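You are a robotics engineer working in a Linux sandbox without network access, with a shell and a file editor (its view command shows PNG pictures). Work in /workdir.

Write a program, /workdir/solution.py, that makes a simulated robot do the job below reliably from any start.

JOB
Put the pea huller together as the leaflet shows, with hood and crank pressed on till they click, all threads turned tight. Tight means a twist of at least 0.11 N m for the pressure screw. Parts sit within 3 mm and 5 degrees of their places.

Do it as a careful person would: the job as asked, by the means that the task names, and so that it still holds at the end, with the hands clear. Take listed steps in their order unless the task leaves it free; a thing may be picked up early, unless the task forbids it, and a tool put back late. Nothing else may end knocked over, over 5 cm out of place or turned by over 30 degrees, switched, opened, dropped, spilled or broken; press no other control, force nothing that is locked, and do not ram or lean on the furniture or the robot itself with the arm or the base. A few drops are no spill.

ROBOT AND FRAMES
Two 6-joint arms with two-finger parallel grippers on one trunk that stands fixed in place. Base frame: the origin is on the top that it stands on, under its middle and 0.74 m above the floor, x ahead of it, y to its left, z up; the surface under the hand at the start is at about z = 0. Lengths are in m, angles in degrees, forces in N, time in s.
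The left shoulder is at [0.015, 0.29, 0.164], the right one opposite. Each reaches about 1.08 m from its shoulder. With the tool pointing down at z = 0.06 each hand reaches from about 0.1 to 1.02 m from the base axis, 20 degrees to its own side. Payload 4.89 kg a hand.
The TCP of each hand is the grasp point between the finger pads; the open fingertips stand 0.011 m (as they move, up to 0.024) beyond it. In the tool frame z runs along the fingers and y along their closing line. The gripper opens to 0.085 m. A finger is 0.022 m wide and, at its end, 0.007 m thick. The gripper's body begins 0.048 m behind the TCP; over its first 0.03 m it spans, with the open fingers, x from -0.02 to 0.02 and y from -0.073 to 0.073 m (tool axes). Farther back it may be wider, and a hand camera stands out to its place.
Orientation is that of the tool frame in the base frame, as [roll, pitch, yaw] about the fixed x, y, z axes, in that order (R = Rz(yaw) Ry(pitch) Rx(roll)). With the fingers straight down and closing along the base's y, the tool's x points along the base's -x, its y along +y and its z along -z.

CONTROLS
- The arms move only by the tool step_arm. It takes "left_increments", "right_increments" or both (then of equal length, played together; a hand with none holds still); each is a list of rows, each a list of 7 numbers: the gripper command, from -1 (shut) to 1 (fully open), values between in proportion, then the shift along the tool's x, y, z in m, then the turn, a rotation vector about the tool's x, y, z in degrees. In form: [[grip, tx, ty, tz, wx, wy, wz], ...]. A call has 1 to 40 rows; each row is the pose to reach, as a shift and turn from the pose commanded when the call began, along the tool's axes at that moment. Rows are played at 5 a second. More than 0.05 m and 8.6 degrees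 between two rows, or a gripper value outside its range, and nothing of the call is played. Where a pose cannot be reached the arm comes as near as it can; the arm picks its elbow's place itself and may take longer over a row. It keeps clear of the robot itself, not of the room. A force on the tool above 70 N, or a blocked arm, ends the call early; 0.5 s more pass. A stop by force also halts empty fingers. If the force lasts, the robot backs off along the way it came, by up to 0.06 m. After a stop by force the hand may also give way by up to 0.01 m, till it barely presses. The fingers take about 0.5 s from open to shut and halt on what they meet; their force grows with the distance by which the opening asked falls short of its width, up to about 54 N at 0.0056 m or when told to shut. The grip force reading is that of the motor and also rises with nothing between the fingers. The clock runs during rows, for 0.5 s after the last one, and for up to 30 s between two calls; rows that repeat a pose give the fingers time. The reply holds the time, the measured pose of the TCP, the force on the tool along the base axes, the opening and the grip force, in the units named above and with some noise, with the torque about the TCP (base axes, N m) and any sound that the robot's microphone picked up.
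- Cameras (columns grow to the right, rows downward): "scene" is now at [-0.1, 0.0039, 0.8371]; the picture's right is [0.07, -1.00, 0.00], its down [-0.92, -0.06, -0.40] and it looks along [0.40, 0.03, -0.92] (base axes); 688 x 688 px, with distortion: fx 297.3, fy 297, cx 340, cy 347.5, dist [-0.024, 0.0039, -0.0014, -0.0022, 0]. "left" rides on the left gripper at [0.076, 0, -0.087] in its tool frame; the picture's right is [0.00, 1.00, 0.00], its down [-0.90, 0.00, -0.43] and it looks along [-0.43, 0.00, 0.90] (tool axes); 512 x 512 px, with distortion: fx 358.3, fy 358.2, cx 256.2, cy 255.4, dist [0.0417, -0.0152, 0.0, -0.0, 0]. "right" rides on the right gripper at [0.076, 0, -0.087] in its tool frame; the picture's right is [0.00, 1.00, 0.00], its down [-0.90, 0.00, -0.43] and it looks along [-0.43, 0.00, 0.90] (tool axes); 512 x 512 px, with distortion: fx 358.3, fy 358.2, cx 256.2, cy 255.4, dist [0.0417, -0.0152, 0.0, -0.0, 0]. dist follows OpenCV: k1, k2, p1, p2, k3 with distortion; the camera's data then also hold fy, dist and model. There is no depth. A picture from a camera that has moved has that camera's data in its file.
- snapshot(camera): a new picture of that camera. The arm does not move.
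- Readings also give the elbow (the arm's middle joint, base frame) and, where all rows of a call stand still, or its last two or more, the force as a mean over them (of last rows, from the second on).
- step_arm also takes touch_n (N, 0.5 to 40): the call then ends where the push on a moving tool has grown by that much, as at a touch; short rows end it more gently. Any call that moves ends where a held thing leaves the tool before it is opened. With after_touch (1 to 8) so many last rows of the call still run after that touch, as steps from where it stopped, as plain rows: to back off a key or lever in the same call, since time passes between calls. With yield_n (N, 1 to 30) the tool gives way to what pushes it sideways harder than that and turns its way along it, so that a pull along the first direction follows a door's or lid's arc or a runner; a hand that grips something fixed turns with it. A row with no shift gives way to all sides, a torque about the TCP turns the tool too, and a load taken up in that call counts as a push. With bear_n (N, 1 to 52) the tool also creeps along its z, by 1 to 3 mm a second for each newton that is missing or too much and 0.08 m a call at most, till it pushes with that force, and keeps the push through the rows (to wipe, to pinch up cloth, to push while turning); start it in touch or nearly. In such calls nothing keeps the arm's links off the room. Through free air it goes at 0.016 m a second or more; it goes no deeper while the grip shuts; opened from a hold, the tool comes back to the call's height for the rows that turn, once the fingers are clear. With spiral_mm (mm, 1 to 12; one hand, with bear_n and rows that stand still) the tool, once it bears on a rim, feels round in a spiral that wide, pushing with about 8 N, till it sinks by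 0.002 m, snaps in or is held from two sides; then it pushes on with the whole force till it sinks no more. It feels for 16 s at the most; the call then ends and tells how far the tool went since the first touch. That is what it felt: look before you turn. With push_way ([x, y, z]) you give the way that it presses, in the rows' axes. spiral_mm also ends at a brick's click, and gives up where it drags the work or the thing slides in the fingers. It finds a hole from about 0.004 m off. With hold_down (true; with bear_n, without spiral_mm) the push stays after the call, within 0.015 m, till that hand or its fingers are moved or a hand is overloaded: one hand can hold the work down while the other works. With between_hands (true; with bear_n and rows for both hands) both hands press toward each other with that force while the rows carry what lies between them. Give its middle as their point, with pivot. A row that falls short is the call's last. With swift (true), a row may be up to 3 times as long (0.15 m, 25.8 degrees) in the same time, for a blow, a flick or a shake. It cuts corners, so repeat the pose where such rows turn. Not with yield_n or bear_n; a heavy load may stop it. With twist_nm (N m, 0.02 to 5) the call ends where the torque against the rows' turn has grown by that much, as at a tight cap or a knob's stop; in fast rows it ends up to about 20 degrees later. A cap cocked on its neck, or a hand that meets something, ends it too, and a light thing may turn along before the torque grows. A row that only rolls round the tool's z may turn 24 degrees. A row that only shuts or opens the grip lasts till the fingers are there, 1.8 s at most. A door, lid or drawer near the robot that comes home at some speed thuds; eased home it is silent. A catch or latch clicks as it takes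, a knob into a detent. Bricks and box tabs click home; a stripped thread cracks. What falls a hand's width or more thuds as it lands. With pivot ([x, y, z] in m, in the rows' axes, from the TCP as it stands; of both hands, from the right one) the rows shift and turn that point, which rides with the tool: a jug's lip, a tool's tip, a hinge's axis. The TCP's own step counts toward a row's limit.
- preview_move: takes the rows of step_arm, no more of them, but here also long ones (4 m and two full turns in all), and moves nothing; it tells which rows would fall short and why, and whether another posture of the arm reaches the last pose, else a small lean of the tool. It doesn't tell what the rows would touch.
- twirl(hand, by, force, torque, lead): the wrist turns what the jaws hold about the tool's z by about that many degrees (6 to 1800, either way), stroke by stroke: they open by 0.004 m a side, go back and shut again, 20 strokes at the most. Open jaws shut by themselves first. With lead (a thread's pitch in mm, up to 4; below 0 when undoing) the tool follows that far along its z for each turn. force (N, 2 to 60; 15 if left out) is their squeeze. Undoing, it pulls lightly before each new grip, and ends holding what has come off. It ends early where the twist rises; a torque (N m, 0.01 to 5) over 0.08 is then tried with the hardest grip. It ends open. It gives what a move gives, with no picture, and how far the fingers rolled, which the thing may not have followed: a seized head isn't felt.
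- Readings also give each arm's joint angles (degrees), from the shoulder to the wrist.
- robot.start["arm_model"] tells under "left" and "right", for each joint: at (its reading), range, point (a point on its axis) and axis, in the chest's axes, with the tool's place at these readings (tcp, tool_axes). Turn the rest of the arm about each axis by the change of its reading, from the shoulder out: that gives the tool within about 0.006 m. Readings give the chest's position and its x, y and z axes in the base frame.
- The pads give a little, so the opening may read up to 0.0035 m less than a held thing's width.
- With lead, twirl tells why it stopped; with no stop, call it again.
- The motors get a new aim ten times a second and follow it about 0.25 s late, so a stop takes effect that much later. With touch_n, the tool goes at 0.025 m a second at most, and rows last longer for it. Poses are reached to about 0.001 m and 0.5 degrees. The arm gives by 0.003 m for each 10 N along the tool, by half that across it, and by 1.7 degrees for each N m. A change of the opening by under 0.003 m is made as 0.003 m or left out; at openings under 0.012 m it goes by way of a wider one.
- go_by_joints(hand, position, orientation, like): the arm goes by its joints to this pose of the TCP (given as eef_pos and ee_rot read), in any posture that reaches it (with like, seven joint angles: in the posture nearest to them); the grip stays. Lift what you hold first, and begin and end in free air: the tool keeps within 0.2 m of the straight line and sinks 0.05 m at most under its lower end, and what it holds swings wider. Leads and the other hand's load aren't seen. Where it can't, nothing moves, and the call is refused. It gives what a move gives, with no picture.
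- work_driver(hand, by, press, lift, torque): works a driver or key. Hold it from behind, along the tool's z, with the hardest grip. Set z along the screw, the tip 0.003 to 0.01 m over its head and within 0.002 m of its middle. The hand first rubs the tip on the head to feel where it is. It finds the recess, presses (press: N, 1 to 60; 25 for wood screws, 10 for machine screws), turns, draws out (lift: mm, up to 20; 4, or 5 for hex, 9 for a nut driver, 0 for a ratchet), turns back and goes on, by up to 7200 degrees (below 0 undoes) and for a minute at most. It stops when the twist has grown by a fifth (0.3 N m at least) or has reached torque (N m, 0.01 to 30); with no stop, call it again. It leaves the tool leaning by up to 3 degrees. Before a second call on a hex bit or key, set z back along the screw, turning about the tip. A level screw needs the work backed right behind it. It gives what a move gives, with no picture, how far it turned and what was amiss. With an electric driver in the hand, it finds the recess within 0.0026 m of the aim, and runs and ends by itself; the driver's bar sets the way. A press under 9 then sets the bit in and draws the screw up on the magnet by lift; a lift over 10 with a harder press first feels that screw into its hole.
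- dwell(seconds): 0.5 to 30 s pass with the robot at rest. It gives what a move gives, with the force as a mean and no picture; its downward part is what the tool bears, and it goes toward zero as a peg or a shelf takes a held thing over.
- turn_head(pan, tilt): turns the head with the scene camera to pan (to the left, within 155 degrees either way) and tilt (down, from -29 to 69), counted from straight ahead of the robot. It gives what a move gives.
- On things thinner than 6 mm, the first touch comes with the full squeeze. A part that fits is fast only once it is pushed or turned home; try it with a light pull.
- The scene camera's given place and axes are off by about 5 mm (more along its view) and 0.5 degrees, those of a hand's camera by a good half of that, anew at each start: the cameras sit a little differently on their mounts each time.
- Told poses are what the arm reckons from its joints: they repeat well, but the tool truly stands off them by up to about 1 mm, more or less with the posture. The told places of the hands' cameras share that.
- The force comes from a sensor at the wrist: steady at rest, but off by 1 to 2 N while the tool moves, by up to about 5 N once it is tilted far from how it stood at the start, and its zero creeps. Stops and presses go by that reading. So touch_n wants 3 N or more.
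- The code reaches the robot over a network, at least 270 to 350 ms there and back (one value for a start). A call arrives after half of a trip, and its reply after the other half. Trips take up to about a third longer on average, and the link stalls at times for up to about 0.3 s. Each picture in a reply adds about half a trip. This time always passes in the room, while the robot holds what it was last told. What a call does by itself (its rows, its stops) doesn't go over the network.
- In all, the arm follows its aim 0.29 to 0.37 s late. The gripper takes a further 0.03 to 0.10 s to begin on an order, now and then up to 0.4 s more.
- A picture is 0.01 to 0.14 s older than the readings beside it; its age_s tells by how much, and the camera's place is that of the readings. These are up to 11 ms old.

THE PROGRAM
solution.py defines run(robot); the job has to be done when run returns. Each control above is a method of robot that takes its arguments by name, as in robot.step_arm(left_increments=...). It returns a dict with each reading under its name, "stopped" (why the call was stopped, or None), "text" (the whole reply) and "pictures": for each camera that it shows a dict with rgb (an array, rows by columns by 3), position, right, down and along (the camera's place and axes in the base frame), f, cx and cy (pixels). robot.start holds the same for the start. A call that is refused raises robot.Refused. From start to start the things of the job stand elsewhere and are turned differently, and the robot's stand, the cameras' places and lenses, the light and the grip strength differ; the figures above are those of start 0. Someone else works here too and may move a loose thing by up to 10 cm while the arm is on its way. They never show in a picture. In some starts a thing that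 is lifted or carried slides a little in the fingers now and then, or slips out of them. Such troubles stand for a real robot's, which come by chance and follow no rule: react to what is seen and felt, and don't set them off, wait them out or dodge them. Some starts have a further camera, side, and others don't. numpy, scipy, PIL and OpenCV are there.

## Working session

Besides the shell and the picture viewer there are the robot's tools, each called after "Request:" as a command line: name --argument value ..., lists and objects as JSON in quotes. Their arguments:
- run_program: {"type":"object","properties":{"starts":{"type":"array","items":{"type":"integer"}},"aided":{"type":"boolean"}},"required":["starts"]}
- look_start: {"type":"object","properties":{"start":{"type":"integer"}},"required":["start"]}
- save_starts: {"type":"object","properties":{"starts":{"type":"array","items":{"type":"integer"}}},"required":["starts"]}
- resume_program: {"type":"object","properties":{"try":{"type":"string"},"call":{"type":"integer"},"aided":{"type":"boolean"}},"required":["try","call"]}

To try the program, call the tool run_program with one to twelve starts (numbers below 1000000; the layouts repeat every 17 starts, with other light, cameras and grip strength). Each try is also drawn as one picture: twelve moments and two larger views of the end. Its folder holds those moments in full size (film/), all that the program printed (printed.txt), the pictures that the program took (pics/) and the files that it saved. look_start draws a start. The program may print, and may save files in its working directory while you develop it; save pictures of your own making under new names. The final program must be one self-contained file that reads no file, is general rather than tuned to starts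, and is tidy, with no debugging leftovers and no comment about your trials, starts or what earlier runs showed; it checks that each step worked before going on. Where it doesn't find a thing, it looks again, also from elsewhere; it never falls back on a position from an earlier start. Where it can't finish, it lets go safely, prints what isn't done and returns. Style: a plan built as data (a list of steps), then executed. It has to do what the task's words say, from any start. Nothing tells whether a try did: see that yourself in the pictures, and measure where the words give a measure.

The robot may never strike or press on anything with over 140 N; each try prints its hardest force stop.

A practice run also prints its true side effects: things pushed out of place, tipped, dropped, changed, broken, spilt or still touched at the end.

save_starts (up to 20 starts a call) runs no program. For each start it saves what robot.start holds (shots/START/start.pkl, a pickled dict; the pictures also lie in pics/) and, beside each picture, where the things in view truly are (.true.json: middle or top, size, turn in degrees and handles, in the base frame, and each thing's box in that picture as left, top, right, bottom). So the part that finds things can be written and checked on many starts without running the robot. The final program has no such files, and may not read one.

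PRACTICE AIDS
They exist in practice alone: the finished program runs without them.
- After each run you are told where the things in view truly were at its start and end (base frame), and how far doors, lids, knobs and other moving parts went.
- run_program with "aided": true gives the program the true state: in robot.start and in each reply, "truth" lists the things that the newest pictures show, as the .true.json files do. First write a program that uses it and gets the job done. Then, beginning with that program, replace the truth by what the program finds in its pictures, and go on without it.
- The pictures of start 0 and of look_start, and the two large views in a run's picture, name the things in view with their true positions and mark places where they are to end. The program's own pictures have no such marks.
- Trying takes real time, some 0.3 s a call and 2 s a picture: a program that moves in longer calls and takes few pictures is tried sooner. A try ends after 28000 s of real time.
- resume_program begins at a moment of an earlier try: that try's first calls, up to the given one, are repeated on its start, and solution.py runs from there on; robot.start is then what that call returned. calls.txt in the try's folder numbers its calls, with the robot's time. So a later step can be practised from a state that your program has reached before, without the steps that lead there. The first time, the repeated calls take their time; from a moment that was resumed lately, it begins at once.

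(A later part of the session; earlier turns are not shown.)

View /workdir/tmp/a.jpg

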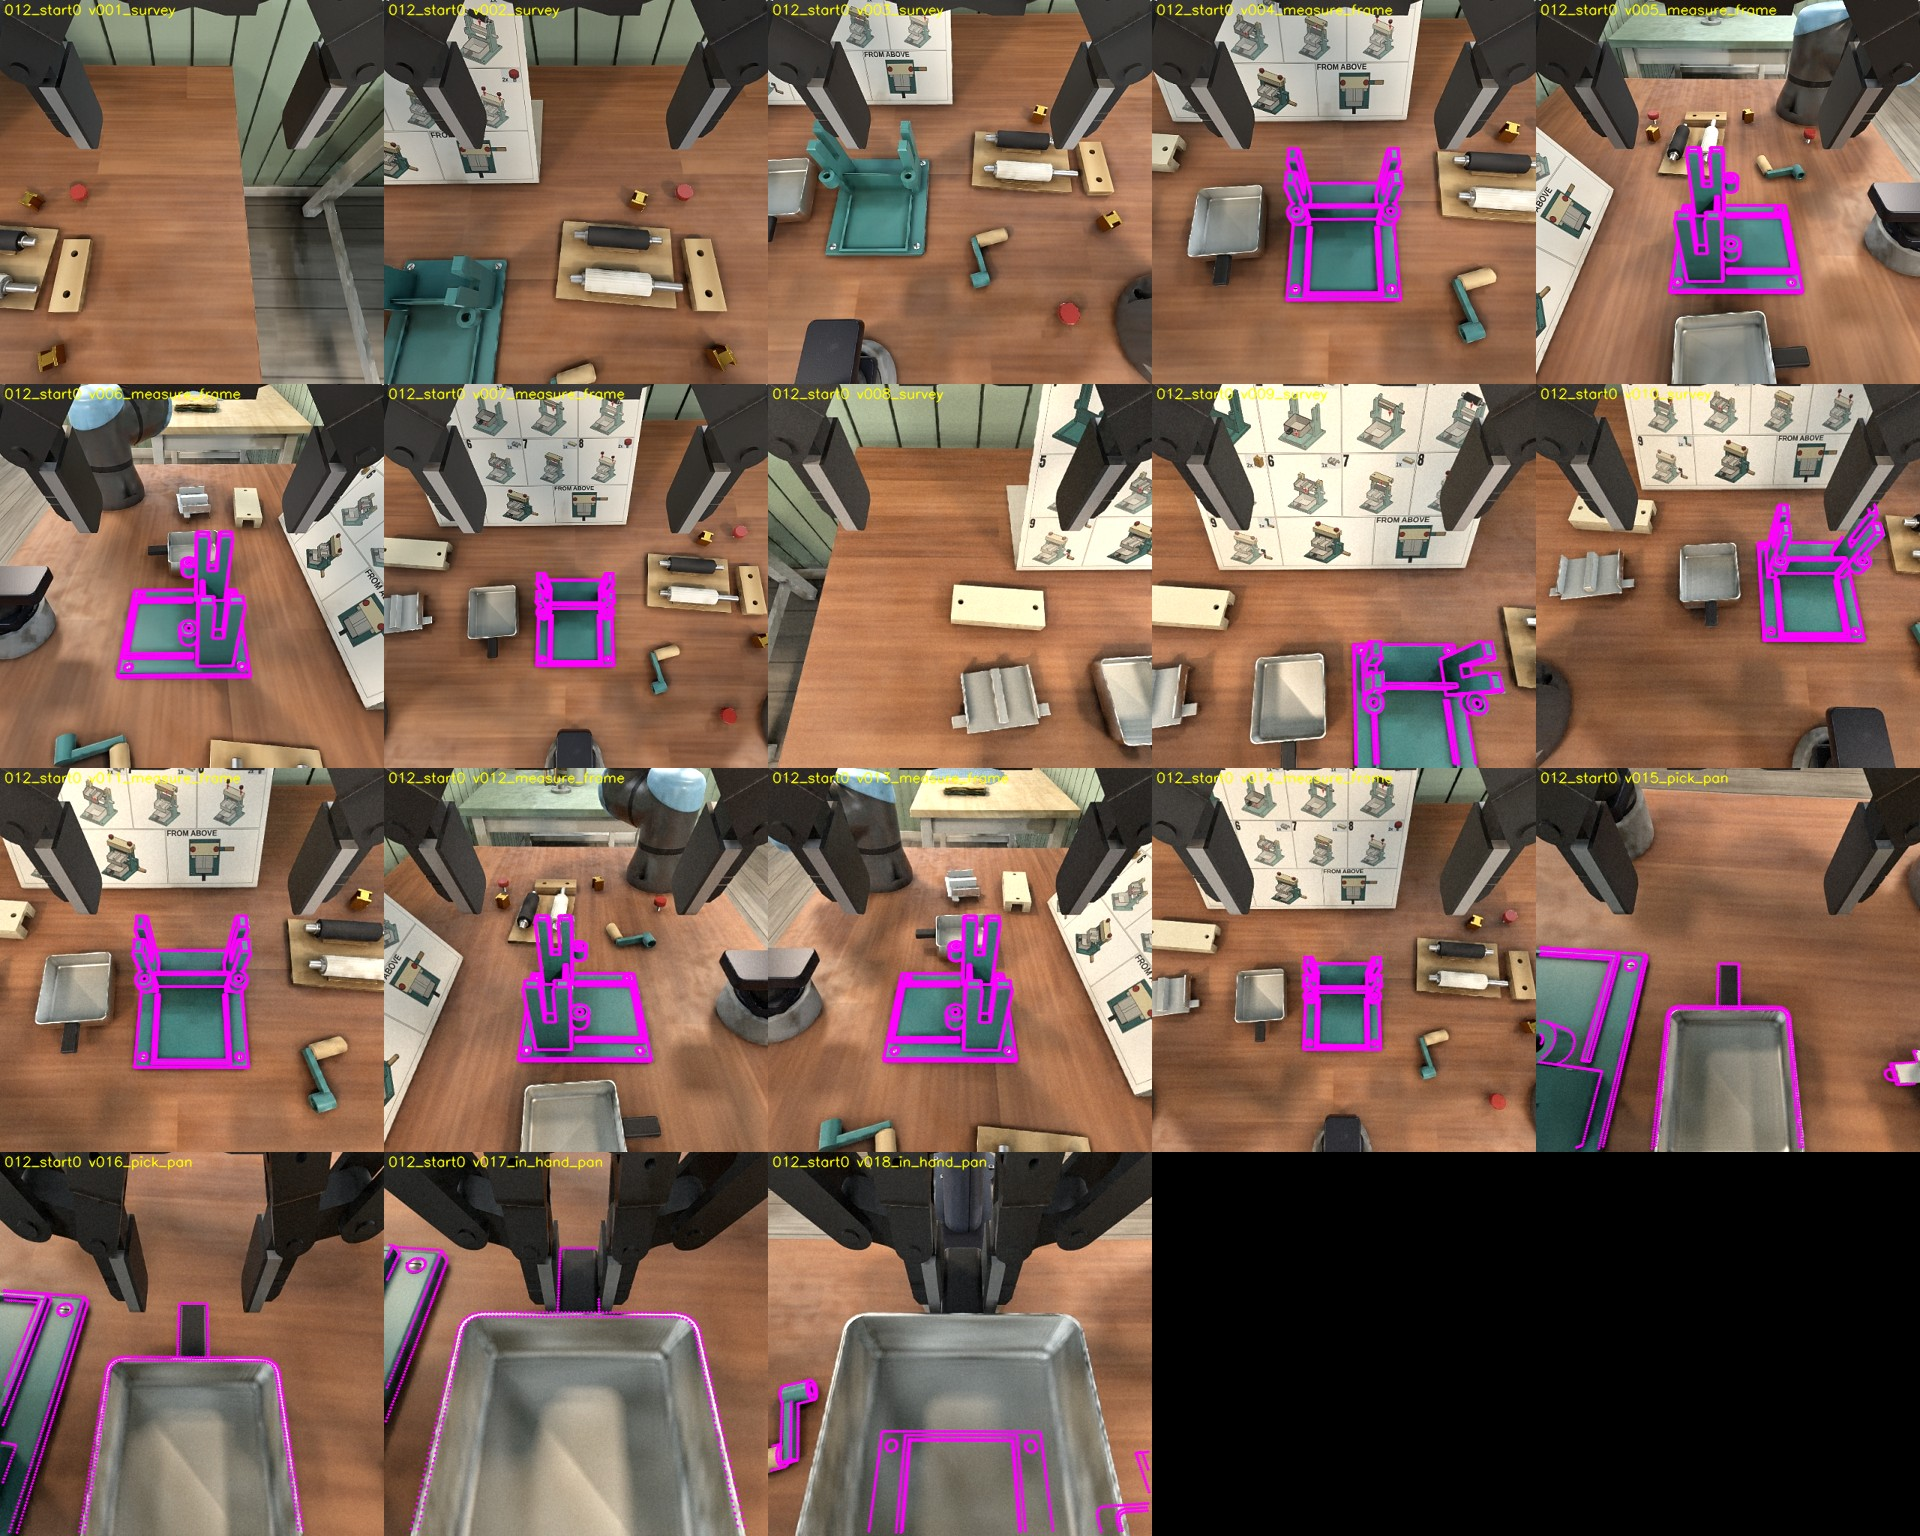

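```bash
cd /workdir && ls && wc -l src/* dev/*.py && cat src/s1_geometry.py src/s2_shapes.py
```

```text
build.sh
dev
pics
runs
shots
solution.py
src
start0
tmp
  169 src/s1_geometry.py
   95 src/s2_shapes.py
  116 src/s3_vision.py
  140 src/s5_arm.py
  256 src/s6_job.py
   37 dev/aided.py
   53 dev/dimfit.py
   14 dev/e1.py
   29 dev/e2.py
   40 dev/e3.py
   53 dev/e4.py
   29 dev/e5.py
   24 dev/e6.py
   19 dev/e7.py
   19 dev/e8.py
   27 dev/e9.py
   18 dev/f_frame.py
   13 dev/f_frame2.py
   17 dev/f_pads.py
   41 dev/f_parts.py
  157 dev/geo.py
   61 dev/hook.py
   24 dev/kit.py
   46 dev/lib0.py
   72 dev/lib1.py
   19 dev/mont.py
   12 dev/show.py
   14 dev/t1.py
   16 dev/t2.py
    8 dev/t3.py
   15 dev/tri.py
 1653 total
"""Assembles the pea huller with two arms and their hand cameras.

Lengths are in mm and angles in degrees; only Arm and View speak the robot's metres.
"""
from collections import namedtuple
from functools import lru_cache

import cv2
import numpy as np
from scipy.spatial.transform import Rotation


# ---------------------------------------------------------------- poses

def pose(x=0.0, y=0.0, z=0.0, yaw=0.0, pitch=0.0, roll=0.0):
    T = np.eye(4)
    T[:3, :3] = Rotation.from_euler("xyz", [roll, pitch, yaw], degrees=True).as_matrix()
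    T[:3, 3] = x, y, z
    return T


def twist(step):
    """The pose for a shift and a rotation vector."""
    T = np.eye(4)
    T[:3, :3] = Rotation.from_rotvec(step[3:], degrees=True).as_matrix()
    T[:3, 3] = step[:3]
    return T


def step_between(A, B):
    """The shift and rotation vector from A to B, in the axes of A."""
    D = inv(A) @ B
    return np.r_[D[:3, 3], Rotation.from_matrix(D[:3, :3]).as_rotvec(degrees=True)]


def apart(A, B):
    step = step_between(A, B)
    return norm(step[:3]), norm(step[3:])


def apply(T, points):
    return np.asarray(points) @ T[:3, :3].T + T[:3, 3]


def unit(v):
    return v / np.maximum(norm(v, axis=-1, keepdims=True), 1e-12)


def wrap(angle):
    return (angle + 180) % 360 - 180


def bearing(v):
    return np.degrees(np.arctan2(v[1], v[0]))


def at_height(T, z):
    return pose(z=z - T[2, 3]) @ T


def tool(x, y, z, look=0.0, lean=0.0):
    """A tool pointing down, its camera facing the bearing `look`; `lean` tips the fingers that way."""
    return pose(x, y, z, look, -lean) @ DOWN


inv, norm = np.linalg.inv, np.linalg.norm
DOWN = np.diag([-1.0, 1.0, -1.0, 1.0])


# ---------------------------------------------------------------- bodies

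class Solid:
    """A convex body of one material between two polygons with equally many corners."""

    def __init__(self, lower, upper, material):
        a, b = np.array(lower, float), np.array(upper, float)
        a2, b2 = np.roll(a, -1, 0), np.roll(b, -1, 0)
        self.material, self.corners = material, np.vstack([a, b])
        normals = unit(np.vstack([np.cross(b2 - a, b - a2), np.cross(a, a2).sum(0), np.cross(b, b2).sum(0)]))
        anchors = np.vstack([a, a[0], b[0]])
        normals *= np.sign(np.sum(normals * (anchors - self.corners.mean(0)), 1))[:, None]
        self.normals, self.offsets = normals, np.sum(normals * anchors, 1)
        side, each = normals[:-2], np.ones((len(a), 1))
        self.edges = (np.vstack([a, b, a]), np.vstack([a2, b2, b]), np.vstack([side, side, side]),
                      np.vstack([each * normals[-2], each * normals[-1], np.roll(side, 1, 0)]))

    def distance(self, points):
        return (points @ self.normals.T - self.offsets).max(1)

    def hides(self, eye, points):
        rate = (points - eye) @ self.normals.T
        t = (self.offsets - self.normals @ eye) / np.where(np.abs(rate) < 1e-9, 1e-9, rate)
        return np.where(rate < 0, t, 0).max(1) < np.minimum(np.where(rate >= 0, t, 1).min(1), 1)


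def rectangle(x0, x1, y0, y1, z):
    return [(x0, y0, z), (x1, y0, z), (x1, y1, z), (x0, y1, z)]


def rounded(x, y, radius, z):
    signs = (1, 1), (-1, 1), (-1, -1), (1, -1)
    return [(sx * (x - radius) + radius * np.cos(a), sy * (y - radius) + radius * np.sin(a), z)
            for quarter, (sx, sy) in enumerate(signs) for a in (quarter + np.linspace(0, 1, 4)) * np.pi / 2]


def circle(centre, axis, radius, corners=24):
    a = np.arange(corners) * 2 * np.pi / corners
    return centre + np.roll(np.c_[0 * a, np.cos(a), np.sin(a)], axis, 1) * radius * 1.005


def box(x0, x1, y0, y1, z0, z1, material):
    return Solid(rectangle(x0, x1, y0, y1, z0), rectangle(x0, x1, y0, y1, z1), material)


def rod(centre, axis, radius, start, end, material, end_radius=None):
    way = np.eye(3)[axis]
    return Solid(circle(centre + start * way, axis, radius), circle(centre + end * way, axis, end_radius or radius),
                 material)


class Shape:
    """A union of solids, with points along its edges and along flat marks such as holes."""

    def __init__(self, solids, marks=(), spacing=1.5):
        self.solids = solids
        edges = [solid.edges for solid in solids]
        for loop, normal in marks:
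            normals = np.tile(np.array(normal, float), (len(loop), 1))
            edges.append((np.array(loop, float), np.roll(loop, -1, 0), normals, normals))
        start, end, left, right = (np.vstack(column) for column in zip(*edges))
        length = norm(end - start, axis=1)
        count = np.ceil(length / spacing).astype(int).clip(1)
        edge = np.repeat(np.arange(len(start)), count)
        share = (np.arange(len(edge)) - (np.cumsum(count) - count)[edge] + 0.5) / count[edge]
        points, left, right = start[edge] + (end - start)[edge] * share[:, None], left[edge], right[edge]
        flat = np.all(left == right, 1)
        sharp = flat | (np.sum(left * right, 1) < 0.8)
        ways = left - right, right - left, left + right
        a, b, c = (self.distance(points + 0.1 * unit(way))[:, None] < 0 for way in ways)
        keep = ~(sharp & ~flat & ((a != b) & ~c)[:, 0]) & ~(a & b & c)[:, 0]
        self.outward = unit(np.where(c & a, ways[1], np.where(c & b, ways[0], ways[2])))[keep]
        self.points, self.left, self.right, self.sharp = points[keep], left[keep], right[keep], sharp[keep]
        self.along = ((end - start) / count[:, None])[edge][keep]
        self.corners = np.vstack([solid.corners for solid in solids])
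        self.centre = (self.corners.min(0) + self.corners.max(0)) / 2
        self.radius = norm(self.corners - self.centre, axis=1).max()

    def distance(self, points):
        return np.min([solid.distance(points) for solid in self.solids], axis=0)

    def hides(self, eye, points):
        return np.any([solid.hides(eye, points) for solid in self.solids], axis=0)

    def outline(self, eye):
        """Indices of the edge points that show from `eye`."""
        a, b = (np.sum((eye - self.points) * normals, 1) > 0 for normals in (self.left, self.right))
        index = np.flatnonzero((a != b) | (self.sharp & a))
        return index[~self.hides(eye, self.points[index] + 0.2 * self.outward[index])]


def clearance(shape, T, bodies, enough=30.0):
    """The gap between a shape at T and the nearest of the (shape, pose) pairs."""
    gap = enough
    for other, U in bodies:
        M = inv(U) @ T
        if norm(apply(M, shape.centre) - other.centre) < shape.radius + other.radius + gap:
            gap = min(gap, other.distance(apply(M, shape.points[::2])).min(),
                      shape.distance(apply(inv(M), other.points[::3])).min())
    return gap


# ---------------------------------------------------------------- the things

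BOTH = 1, -1
UP = 0, 0, 1


def frame_shape():
    """Its origin lies on the table midway between the slots; x points away from the pan."""
    solids = [box(-127.4, 45, -74.8, 74.8, 0, 7.5, "teal"), box(-16, -12, -51, 51, 7.5, 54, "teal"),
              box(-123.2, -119.4, -51.5, 51.5, 7.5, 13.3, "teal")]
    marks = []
    for s in BOTH:
        solids += [box(-23.8, 23.8, s * 51, s * 63, 7.5, 74.2, "teal"), rod((-34, s * 57, 0), 2, 10.5, 66, 85.8, "teal"),
                   box(-119.4, -30.2, s * 47.6, s * 51.5, 7.5, 13.3, "teal")]
        for t in BOTH:
            solids += [box(t * 6.5, t * 23.8, s * 51, s * 63, 74.2, 132, "teal"),
                       Solid(rectangle(t * 6.5, t * 23.8, s * 51, s * 63, 132),
                             rectangle(t * 8, t * 22.3, s * 52.5, s * 61.5, 135.8), "teal")]
        marks += [(circle((-34, s * 57, 85.8), 2, 4, 16), UP)]
        marks += [(circle((x, s * 64.2, 8), 2, 5, 16), UP) for x in (-114.8, 35.8)]
    return Shape(solids, marks)


def chute_shape():
    solids = [box(-56, 15, -44, 44, 18, 21, "steel"), box(-56, 8, -6, 6, 21, 36.5, "steel"),
              box(-56, -54, -44, 44, 0, 18, "steel")]
    for s in BOTH:
        solids += [box(-56, 8, s * 43, s * 45, 21, 37.7, "steel"), box(-7, 7, s * 44, s * 64.5, 18, 21, "steel"),
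                   rod((0, s * 57, 0), 2, 3.8, 0, 18, "steel")]
    return Shape(solids)


def roller_shape(material, stub_end):
    return Shape([rod((0, 0, 0), 1, 5.9, stub_end, 65.3, "steel"), rod((0, 0, 0), 1, 9, -49, 49, "steel"),
                  rod((0, 0, 0), 1, 15, -44.6, 44.6, material)])


SHAPES = {
    "frame": frame_shape(),
    "pan": Shape([Solid(rounded(48.2, 44.4, 7.7, 0), rounded(50, 46, 7.7, 36), "steel"),
                  box(-87.3, -49, -8.5, 8.5, 23.8, 32.7, "black")], [(rounded(48, 44, 5.7, 36), UP)]),
    "white roller": roller_shape("white", -89),
    "black roller": roller_shape("black", -65.3),
    "block": Shape([box(-6.1, 6.1, -6.6, 6.6, 0, 29.6, "brass")]
                   + [box(-10.8, 10.8, s * 6.6, s * 10.4, 3, 29.6, "brass") for s in BOTH], spacing=1),
    "chute": chute_shape(),
    "hood": Shape([box(-28, 28, -70, 70, 20.2, 26.2, "cream")]
                  + [box(s * 12.8, s * 28, -70, 70, 0, 20.2, "cream") for s in BOTH],
                  [(circle((0, s * 57, 26.2), 2, 4.1, 16), UP) for s in BOTH]),
    "screw": Shape([rod((0, 0, 0), 2, 3.7, 0, 16.5, "steel"), rod((0, 0, 0), 2, 12.9, 16.5, 26.8, "red")], spacing=1),
    "crank": Shape([rod((0, 0, 0), 1, 10, -24.2, 0, "teal"), box(0, 61.6, -24.2, -16, -5.9, 5.9, "teal"),
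                    rod((55, 0, 0), 1, 10, -69.5, -25, "wood")], [(circle((0, 0, 0), 1, 5.5, 16), (0, 1, 0))]),
    "roller rest": Shape([box(-58, 58, -85, 85, 0, 8, "wood")]
                         + [box(x - 2, x + 2, -33, 33, 8, 13, "wood") for x in (-47, -18, 18, 47)]),
    "screw holder": Shape([box(-50, 50, -20, 20, 0, 17, "wood")], [(circle((s * 27.5, 0, 17), 2, 4.5, 16), UP) for s in BOTH]),
    "leaflet": Shape([Solid(rectangle(0, 193, -210, 210, 0), rectangle(172, 176, -210, 210, 265), "white")], spacing=5),
}

SHOULDERS = {"left": np.array([60.0, 420.0]), "right": np.array([60.0, -420.0])}
ROBOT = Shape([rod((*xy, 0), 2, 75, 0, 230, "black") for xy in SHOULDERS.values()]
              + [box(-110, 60, -35, 35, 0, 40, "black"), rod((-35, 0, 0), 2, 45, 0, 500, "black")], spacing=8)


# ---------------------------------------------------------------- the hand

CAMERA = pose(76.4, 0, -86.6, yaw=90, roll=-25.5)
CAMERA_CASE = Shape([box(20, 100, -25, 25, -125, -76, "black"), rod((0, 0, 0), 2, 40, -190, -95, "black")], spacing=6)


def fingertip(opening):
    """How far the fingertips stand beyond the TCP."""
    return np.sqrt(57.15 ** 2 - (opening / 2 - 6) ** 2) - 32.9


@lru_cache(maxsize=None)
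def fingers_shape(opening):
    """The two fingers and their links in the tool frame."""
    def plate(half, *corners):
        return [Solid(*([(x, s * y, z) for y, z in corners] for x in (-half, half)), "black") for s in BOTH]

    def link(half, a, b, radius):
        way = unit(b - a) * radius
        across = way[::-1] * (1, -1)
        return plate(half, a - way + across, b + way + across, b + way - across, a - way - across)

    y, z = opening / 2, fingertip(opening)
    knuckle = np.array([y + 6.7, z - 44.5])
    swing = np.arcsin((y - 6) / 57.15) + np.radians(57.2)
    elbow = np.array([30.6, -83.9]) + 31.7 * np.array([np.sin(swing), np.cos(swing)])
    return Shape(plate(11, (y, z), (y + 7.2, z), (y + 7.2, z - 37.5), (y, z - 37.5))
                 + plate(8, (y + 7, z - 5), (y + 13, z - 18), (y + 16, z - 38), (y + 31, z - 52), (y + 1, z - 50))
                 + link(18, np.array([12.7, -77.4]), knuckle, 6) + link(14, elbow, knuckle + (17.9, -6.5), 6)
                 + link(14, np.array([30.6, -83.9]), elbow, 8) + [box(-19, 19, -22, 22, -100, -64, "black")], spacing=3)
```

```bash
cd /workdir && cat src/s3_vision.py src/s5_arm.py
```

```text
# ---------------------------------------------------------------- pictures

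class View:
    """A picture of a hand camera, with the place of that camera and a mask of the fingers."""

    def __init__(self, picture, arm):
        self.arm, self.hand, self.rgb = arm, arm.T, picture["rgb"]
        self.focal = np.array([picture["f"], picture.get("fy", picture["f"])])
        self.middle = np.array([picture["cx"], picture["cy"]])
        self.distortion = np.array(picture.get("dist", np.zeros(5)), float)
        self.fingers = fingers_shape(round(arm.opening))

    @property
    def T(self):
        return self.hand @ self.arm.mount

    @property
    def tone(self):
        """Log brightness, red against green and green against blue."""
        logs = np.log(cv2.GaussianBlur(self.rgb.astype(np.float32), (0, 0), 0.7) + 12)
        return cv2.transform(logs, np.float32([[0.33, 0.34, 0.33], [1, -1, 0], [0, 0.8, -0.8]]))

    def project(self, points):
        C = apply(inv(self.T), points)
        x, y = np.moveaxis((C[..., :2] / np.maximum(C[..., 2:], 1)).clip(-2, 2), -1, 0)
        k1, k2, p1, p2, k3 = self.distortion
        r = np.minimum(x * x + y * y, 3)
        gain = 1 + r * (k1 + r * (k2 + r * k3))
        return np.stack([x * gain + 2 * p1 * x * y + p2 * (r + 2 * x * x),
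                         y * gain + 2 * p2 * x * y + p1 * (r + 2 * y * y)], -1) * self.focal + self.middle

    def shows(self, points, others=()):
        """Which points are in the picture and hidden neither by the fingers nor by the (shape, pose) pairs."""
        uv = self.project(points)
        seen = np.all((uv > 4) & (uv < np.array(self.rgb.shape[1::-1]) - (5, 26)), 1) & (apply(inv(self.T), points)[:, 2] > 20)
        for shape, T in [(self.fingers, self.hand), *others]:
            seen[seen] = ~shape.hides(apply(inv(T), self.T[:3, 3]), apply(inv(T), points[seen]))
        return seen


Edges = namedtuple("Edges", "points gradient offset contrast length")


def find_edges(shape, T, view, tone, reach, others):
    """For each edge point that shows: how far off, in pixels, the nearest edge of the picture lies."""
    index = shape.outline(apply(inv(T), view.T[:3, 3]))
    index = index[view.shows(apply(T, shape.points[index] + 0.7 * shape.outward[index]), others)]
    if len(index) == 0:
        return Edges(np.zeros((0, 3)), np.zeros((0, 3)), *np.zeros((3, 0)))
    points = apply(T, shape.points[index])
    uv = view.project(points)
    along = view.project(apply(T, shape.points[index] + shape.along[index])) - uv
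    length, along = norm(along, axis=1), unit(along)
    across = along[:, ::-1] * (1, -1)
    steps = np.arange(-reach - 1.5, reach + 1.75, 0.5)
    grid = uv[:, None] + steps[:, None] * across[:, None]
    profile = sum(cv2.remap(tone, np.float32(grid + k * along[:, None]), None, cv2.INTER_LINEAR,
                            borderMode=cv2.BORDER_REPLICATE) for k in (-1.5, 0, 1.5)) / 3
    slope = norm(profile[:, 2:] - profile[:, :-2], axis=2)
    before, middle, after, steps = slope[:, :-2], slope[:, 1:-1], slope[:, 2:], steps[2:-2]
    peaks = middle * ((middle >= before) & (middle > after))
    best = np.arange(len(uv)), np.argmax(np.sqrt(peaks) * np.exp(-0.5 * (steps / reach) ** 2), 1)
    fraction = (before - after)[best] / np.minimum((before - 2 * middle + after)[best], -1e-6)
    gradient = np.stack([np.sum((view.project(points + 0.01 * way) - uv) * across, 1) / 0.01 for way in np.eye(3)], 1)
    return Edges(points, gradient, steps[best[1]] + 0.25 * fraction.clip(-1, 1), peaks[best], np.minimum(length, 3) / 3)


def levers(axes, edges):
    """How the edge points move across their edges for each component of a twist in `axes`."""
    gradient = edges.gradient @ axes[:3, :3]
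    return np.c_[gradient, np.radians(np.cross(apply(inv(axes), edges.points), gradient))]


def solve(J, edges, reach, slack, so_far):
    """A robust least-squares step; `slack` is how far each unknown is expected to stray in all."""
    offset = np.concatenate([e.offset for e in edges])
    trust = np.concatenate([np.minimum(e.contrast / 0.08, 1) ** 2 * e.length for e in edges])
    stiffness, step = np.maximum(slack, 1e-4) ** -2.0, np.zeros(len(slack))
    for _ in range(8):
        weight = trust / (1 + ((offset - J @ step) / (0.3 * reach)) ** 2)
        step = np.linalg.solve(J.T @ (J * weight[:, None]) + np.diag(stiffness), J.T @ (weight * offset) - stiffness * so_far)
    return step


def agreement(edges):
    """The share of the outline that lies on an edge of the picture."""
    hits = sum(np.sum(e.length * (np.abs(e.offset) < 1.2) * np.minimum(e.contrast / 0.04, 1)) for e in edges)
    return hits / max(sum(np.sum(e.length) for e in edges), 10)


ON_TABLE = 20, 20, 0.2, 0, 0, 20


def fit(shape, T, views, slack=ON_TABLE, axes=None, others=(), reaches=(6, 4, 3, 2, 2)):
    """Moves a shape, by a twist in `axes`, onto the edges in the views. Returns its pose and the agreement."""
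    axes = pose(*apply(T, shape.centre)) if axes is None else axes
    local, total, tones = inv(axes) @ T, np.zeros(6), [view.tone for view in views]
    for reach in reaches:
        edges = [find_edges(shape, axes @ local, view, tone, reach, others) for view, tone in zip(views, tones)]
        step = solve(np.vstack([levers(axes, e) for e in edges]), edges, reach, np.array(slack, float), total)
        axes, total = axes @ twist(step), total + step
    return axes @ local, agreement(edges)


def calibrate(arm, T, views, others):
    """Finds the frame's pose and the camera's place on the hand together."""
    slack, total = np.array([20, 20, 0, 0, 0, 20, 3, 3, 4, 0.5, 0.5, 0.5]), np.zeros(12)
    tones = [view.tone for view in views]
    for reach in 8, 6, 4, 3, 2, 2, 1.5:
        edges = [find_edges(SHAPES["frame"], T, view, tone, reach, others) for view, tone in zip(views, tones)]
        J = np.vstack([np.c_[levers(T, e), -levers(view.T, e)] for view, e in zip(views, edges)])
        step = solve(J, edges, reach, slack, total)
        T, arm.mount, total = T @ twist(step[:6]), arm.mount @ twist(step[6:]), total + step
    return T, agreement(edges)


# ---------------------------------------------------------------- the arms

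class Trouble(Exception):
    """A move or a check that did not go as planned."""


def line(A, B, pace=40.0):
    step = step_between(A, B)
    count = int(max(norm(step[:3]) / pace, norm(step[3:]) / 7.5)) + 1
    return [A @ twist(step * k / count) for k in range(1, count + 1)]


class Arm:
    WRIST, OFFSET, WIDEST = 242, 134, 85

    def __init__(self, robot, side):
        self.robot, self.side, self.sign = robot, side, 1 if side == "left" else -1
        self.shoulder, self.mount = SHOULDERS[side], CAMERA
        self.parking = tool(-270, self.sign * 780, 380, self.sign * 140)
        self.read(robot.start)
        self.aim, self.asked_opening = self.T, self.opening

    def read(self, reply):
        side = self.side
        self.T = pose(*np.array(reply[side + "_eef_pos"]) * 1000, *reply[side + "_ee_rot"][::-1])
        self.opening, self.squeeze = reply[side + "_gripper_width"] * 1000, reply[side + "_gripper_force"]
        self.text, self.stopped = reply["text"], reply.get("stopped")

    def rows(self, path):
        rows, last = [], np.zeros(3)
        for T in path:
            step = step_between(self.aim, T)
            last = min(step[3:], step[3:] - 360 * unit(step[3:]), key=lambda turn: norm(turn - last))
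            rows.append([min(2 * self.asked_opening / self.WIDEST - 1, 1.0), *(step[:3] / 1000), *last])
        return {self.side + "_increments": np.array(rows).tolist()}

    def play(self, path, **options):
        """One call of step_arm; keeps track of the pose that is commanded."""
        self.read(self.robot.step_arm(**self.rows(path), **options))
        gap, turn = apart(path[-1], self.T)
        on_track = not (options or self.stopped) and gap < 1.5 and turn < 1
        self.aim = path[-1] @ twist(0.3 * step_between(path[-1], self.T)) if on_track else self.T

    def follow(self, path):
        """Moves through free air."""
        for first in range(0, len(path), 20):
            stretch = path[first:first + 20]
            self.play(line(self.aim, stretch[0])[:-1] + stretch)
            if self.stopped:
                raise Trouble(f"the {self.side} arm was stopped: {self.stopped}")

    def go(self, T, pace=40.0, within=1.5):
        self.follow(line(self.aim, T, pace) + [T])
        self.settle(T, within)

    def settle(self, T, within):
        for _ in range(2):
            if max(apart(self.T, T) * np.array([1, 1.5])) > within:
                self.follow(line(self.aim, T) + [T])
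        if max(apart(self.T, T)) > 4:
            raise Trouble(f"the {self.side} arm fell short of a pose")

    def feel(self, T, force, pace=3.0):
        """Moves towards T till something resists twice at the same place. Returns the way left to T."""
        last = None
        for _ in range(6):
            self.play(line(self.aim, T, pace)[:40], touch_n=force)
            if self.stopped and last is not None and apart(last, self.T)[0] < 0.8 or apart(self.T, T)[0] < 1:
                break
            last = self.T
        return apart(self.T, T)[0]

    def bear(self, way, force, rows=6, **options):
        """Pushes on the spot along a direction of the base frame."""
        self.play([self.aim] * rows, bear_n=force, push_way=(np.array(way) @ self.aim[:3, :3]).tolist(), **options)

    def grip(self, opening):
        self.asked_opening = opening
        self.play([self.aim] * 3)

    def twirl(self, by, torque, lead):
        self.read(self.robot.twirl(hand=self.side, by=by, force=15, torque=torque, lead=lead))
        self.aim, self.asked_opening = self.T, self.opening

    def look(self):
        return View(self.robot.snapshot(camera=self.side)["pictures"][self.side], self)

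    def posture(self, T):
        """For a tool pose: the wrist's distance from the shoulder, the arm's heading and the wrist's roll."""
        wrist = apply(T, (0, 0, -self.WRIST))[:2] - self.shoulder
        heading = bearing(wrist) + self.sign * np.degrees(np.arcsin(min(self.OFFSET / norm(wrist), 1)))
        return norm(wrist), heading, wrap(bearing(T[:2, 1]) - 90 - heading)

    def strain(self, T):
        """0 for an easy pose, up to 1 near the limits of the arm and more beyond them."""
        reach, _, roll = self.posture(T)
        return max(0, (300 - reach) / (300 - np.interp(T[2, 3], (20, 120), (235, 190))), (reach - 750) / 110,
                   (abs(roll) - 140) / 31)

    def route(self, A, B, height):
        """Up from A, round the shoulder at a height that is free, and down to B."""
        ends = [at_height(T, max(T[2, 3], height)) for T in (A, B)]
        states = []
        for T in ends:
            _, heading, roll = self.posture(T)
            spoke = T[:2, 3] - self.shoulder
            lean = step_between(tool(0, 0, 0, heading + roll), T)[3:]
            states.append(np.r_[norm(spoke), T[2, 3], bearing(spoke), heading + roll, lean])
        share = np.linspace(0, 1, 200)
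        radius, z, angle, look, *lean = (states[0] + share[:, None] * (states[1] - states[0])).T
        ahead = np.maximum(A[0, 3] + share * (B[0, 3] - A[0, 3]), 380) - self.shoulder[0]
        way = np.c_[np.cos(np.radians(angle)), np.sin(np.radians(angle))]
        places = np.c_[self.shoulder + way * np.minimum(radius, ahead / np.maximum(way[:, 0], 1e-3))[:, None], z]
        turns = np.c_[look, np.transpose(lean)]
        effort = np.max([norm(np.diff(places, axis=0), axis=1) / 40, norm(np.diff(turns, axis=0), axis=1) / 7,
                         np.abs(np.diff(angle)) / 7], axis=0)
        effort = np.r_[0, np.cumsum(effort + 1e-6)]
        marks = np.linspace(0, effort[-1], int(effort[-1]) + 2)[1:]
        samples = np.transpose([np.interp(marks, effort, column) for column in np.c_[places, turns].T])
        across = [tool(*s[:4]) @ twist(np.r_[0, 0, 0, s[4:]]) for s in samples]
        return line(A, ends[0]) + ends[:1] + across + ends[1:] + line(ends[1], B)

    def travel(self, T, height, within=1.5):
        self.follow(self.route(self.aim, T, height))
        self.settle(T, within)

    def can_follow(self, path):
        picks = np.unique(np.linspace(0, len(path) - 1, 24).round().astype(int))
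        lowest = [k for k in range(1, len(path) - 1) if path[k][2, 3] < min(path[k - 1][2, 3], path[k + 1][2, 3]) - 0.5]
        try:
            reply = self.robot.preview_move(**self.rows([path[k] for k in sorted({*picks, *lowest})]))
        except self.robot.Refused:
            return False
        return "fall short" not in reply["text"]

    def park(self):
        if apart(self.T, self.parking)[0] > 10:
            self.travel(self.parking, 330, within=4)
```

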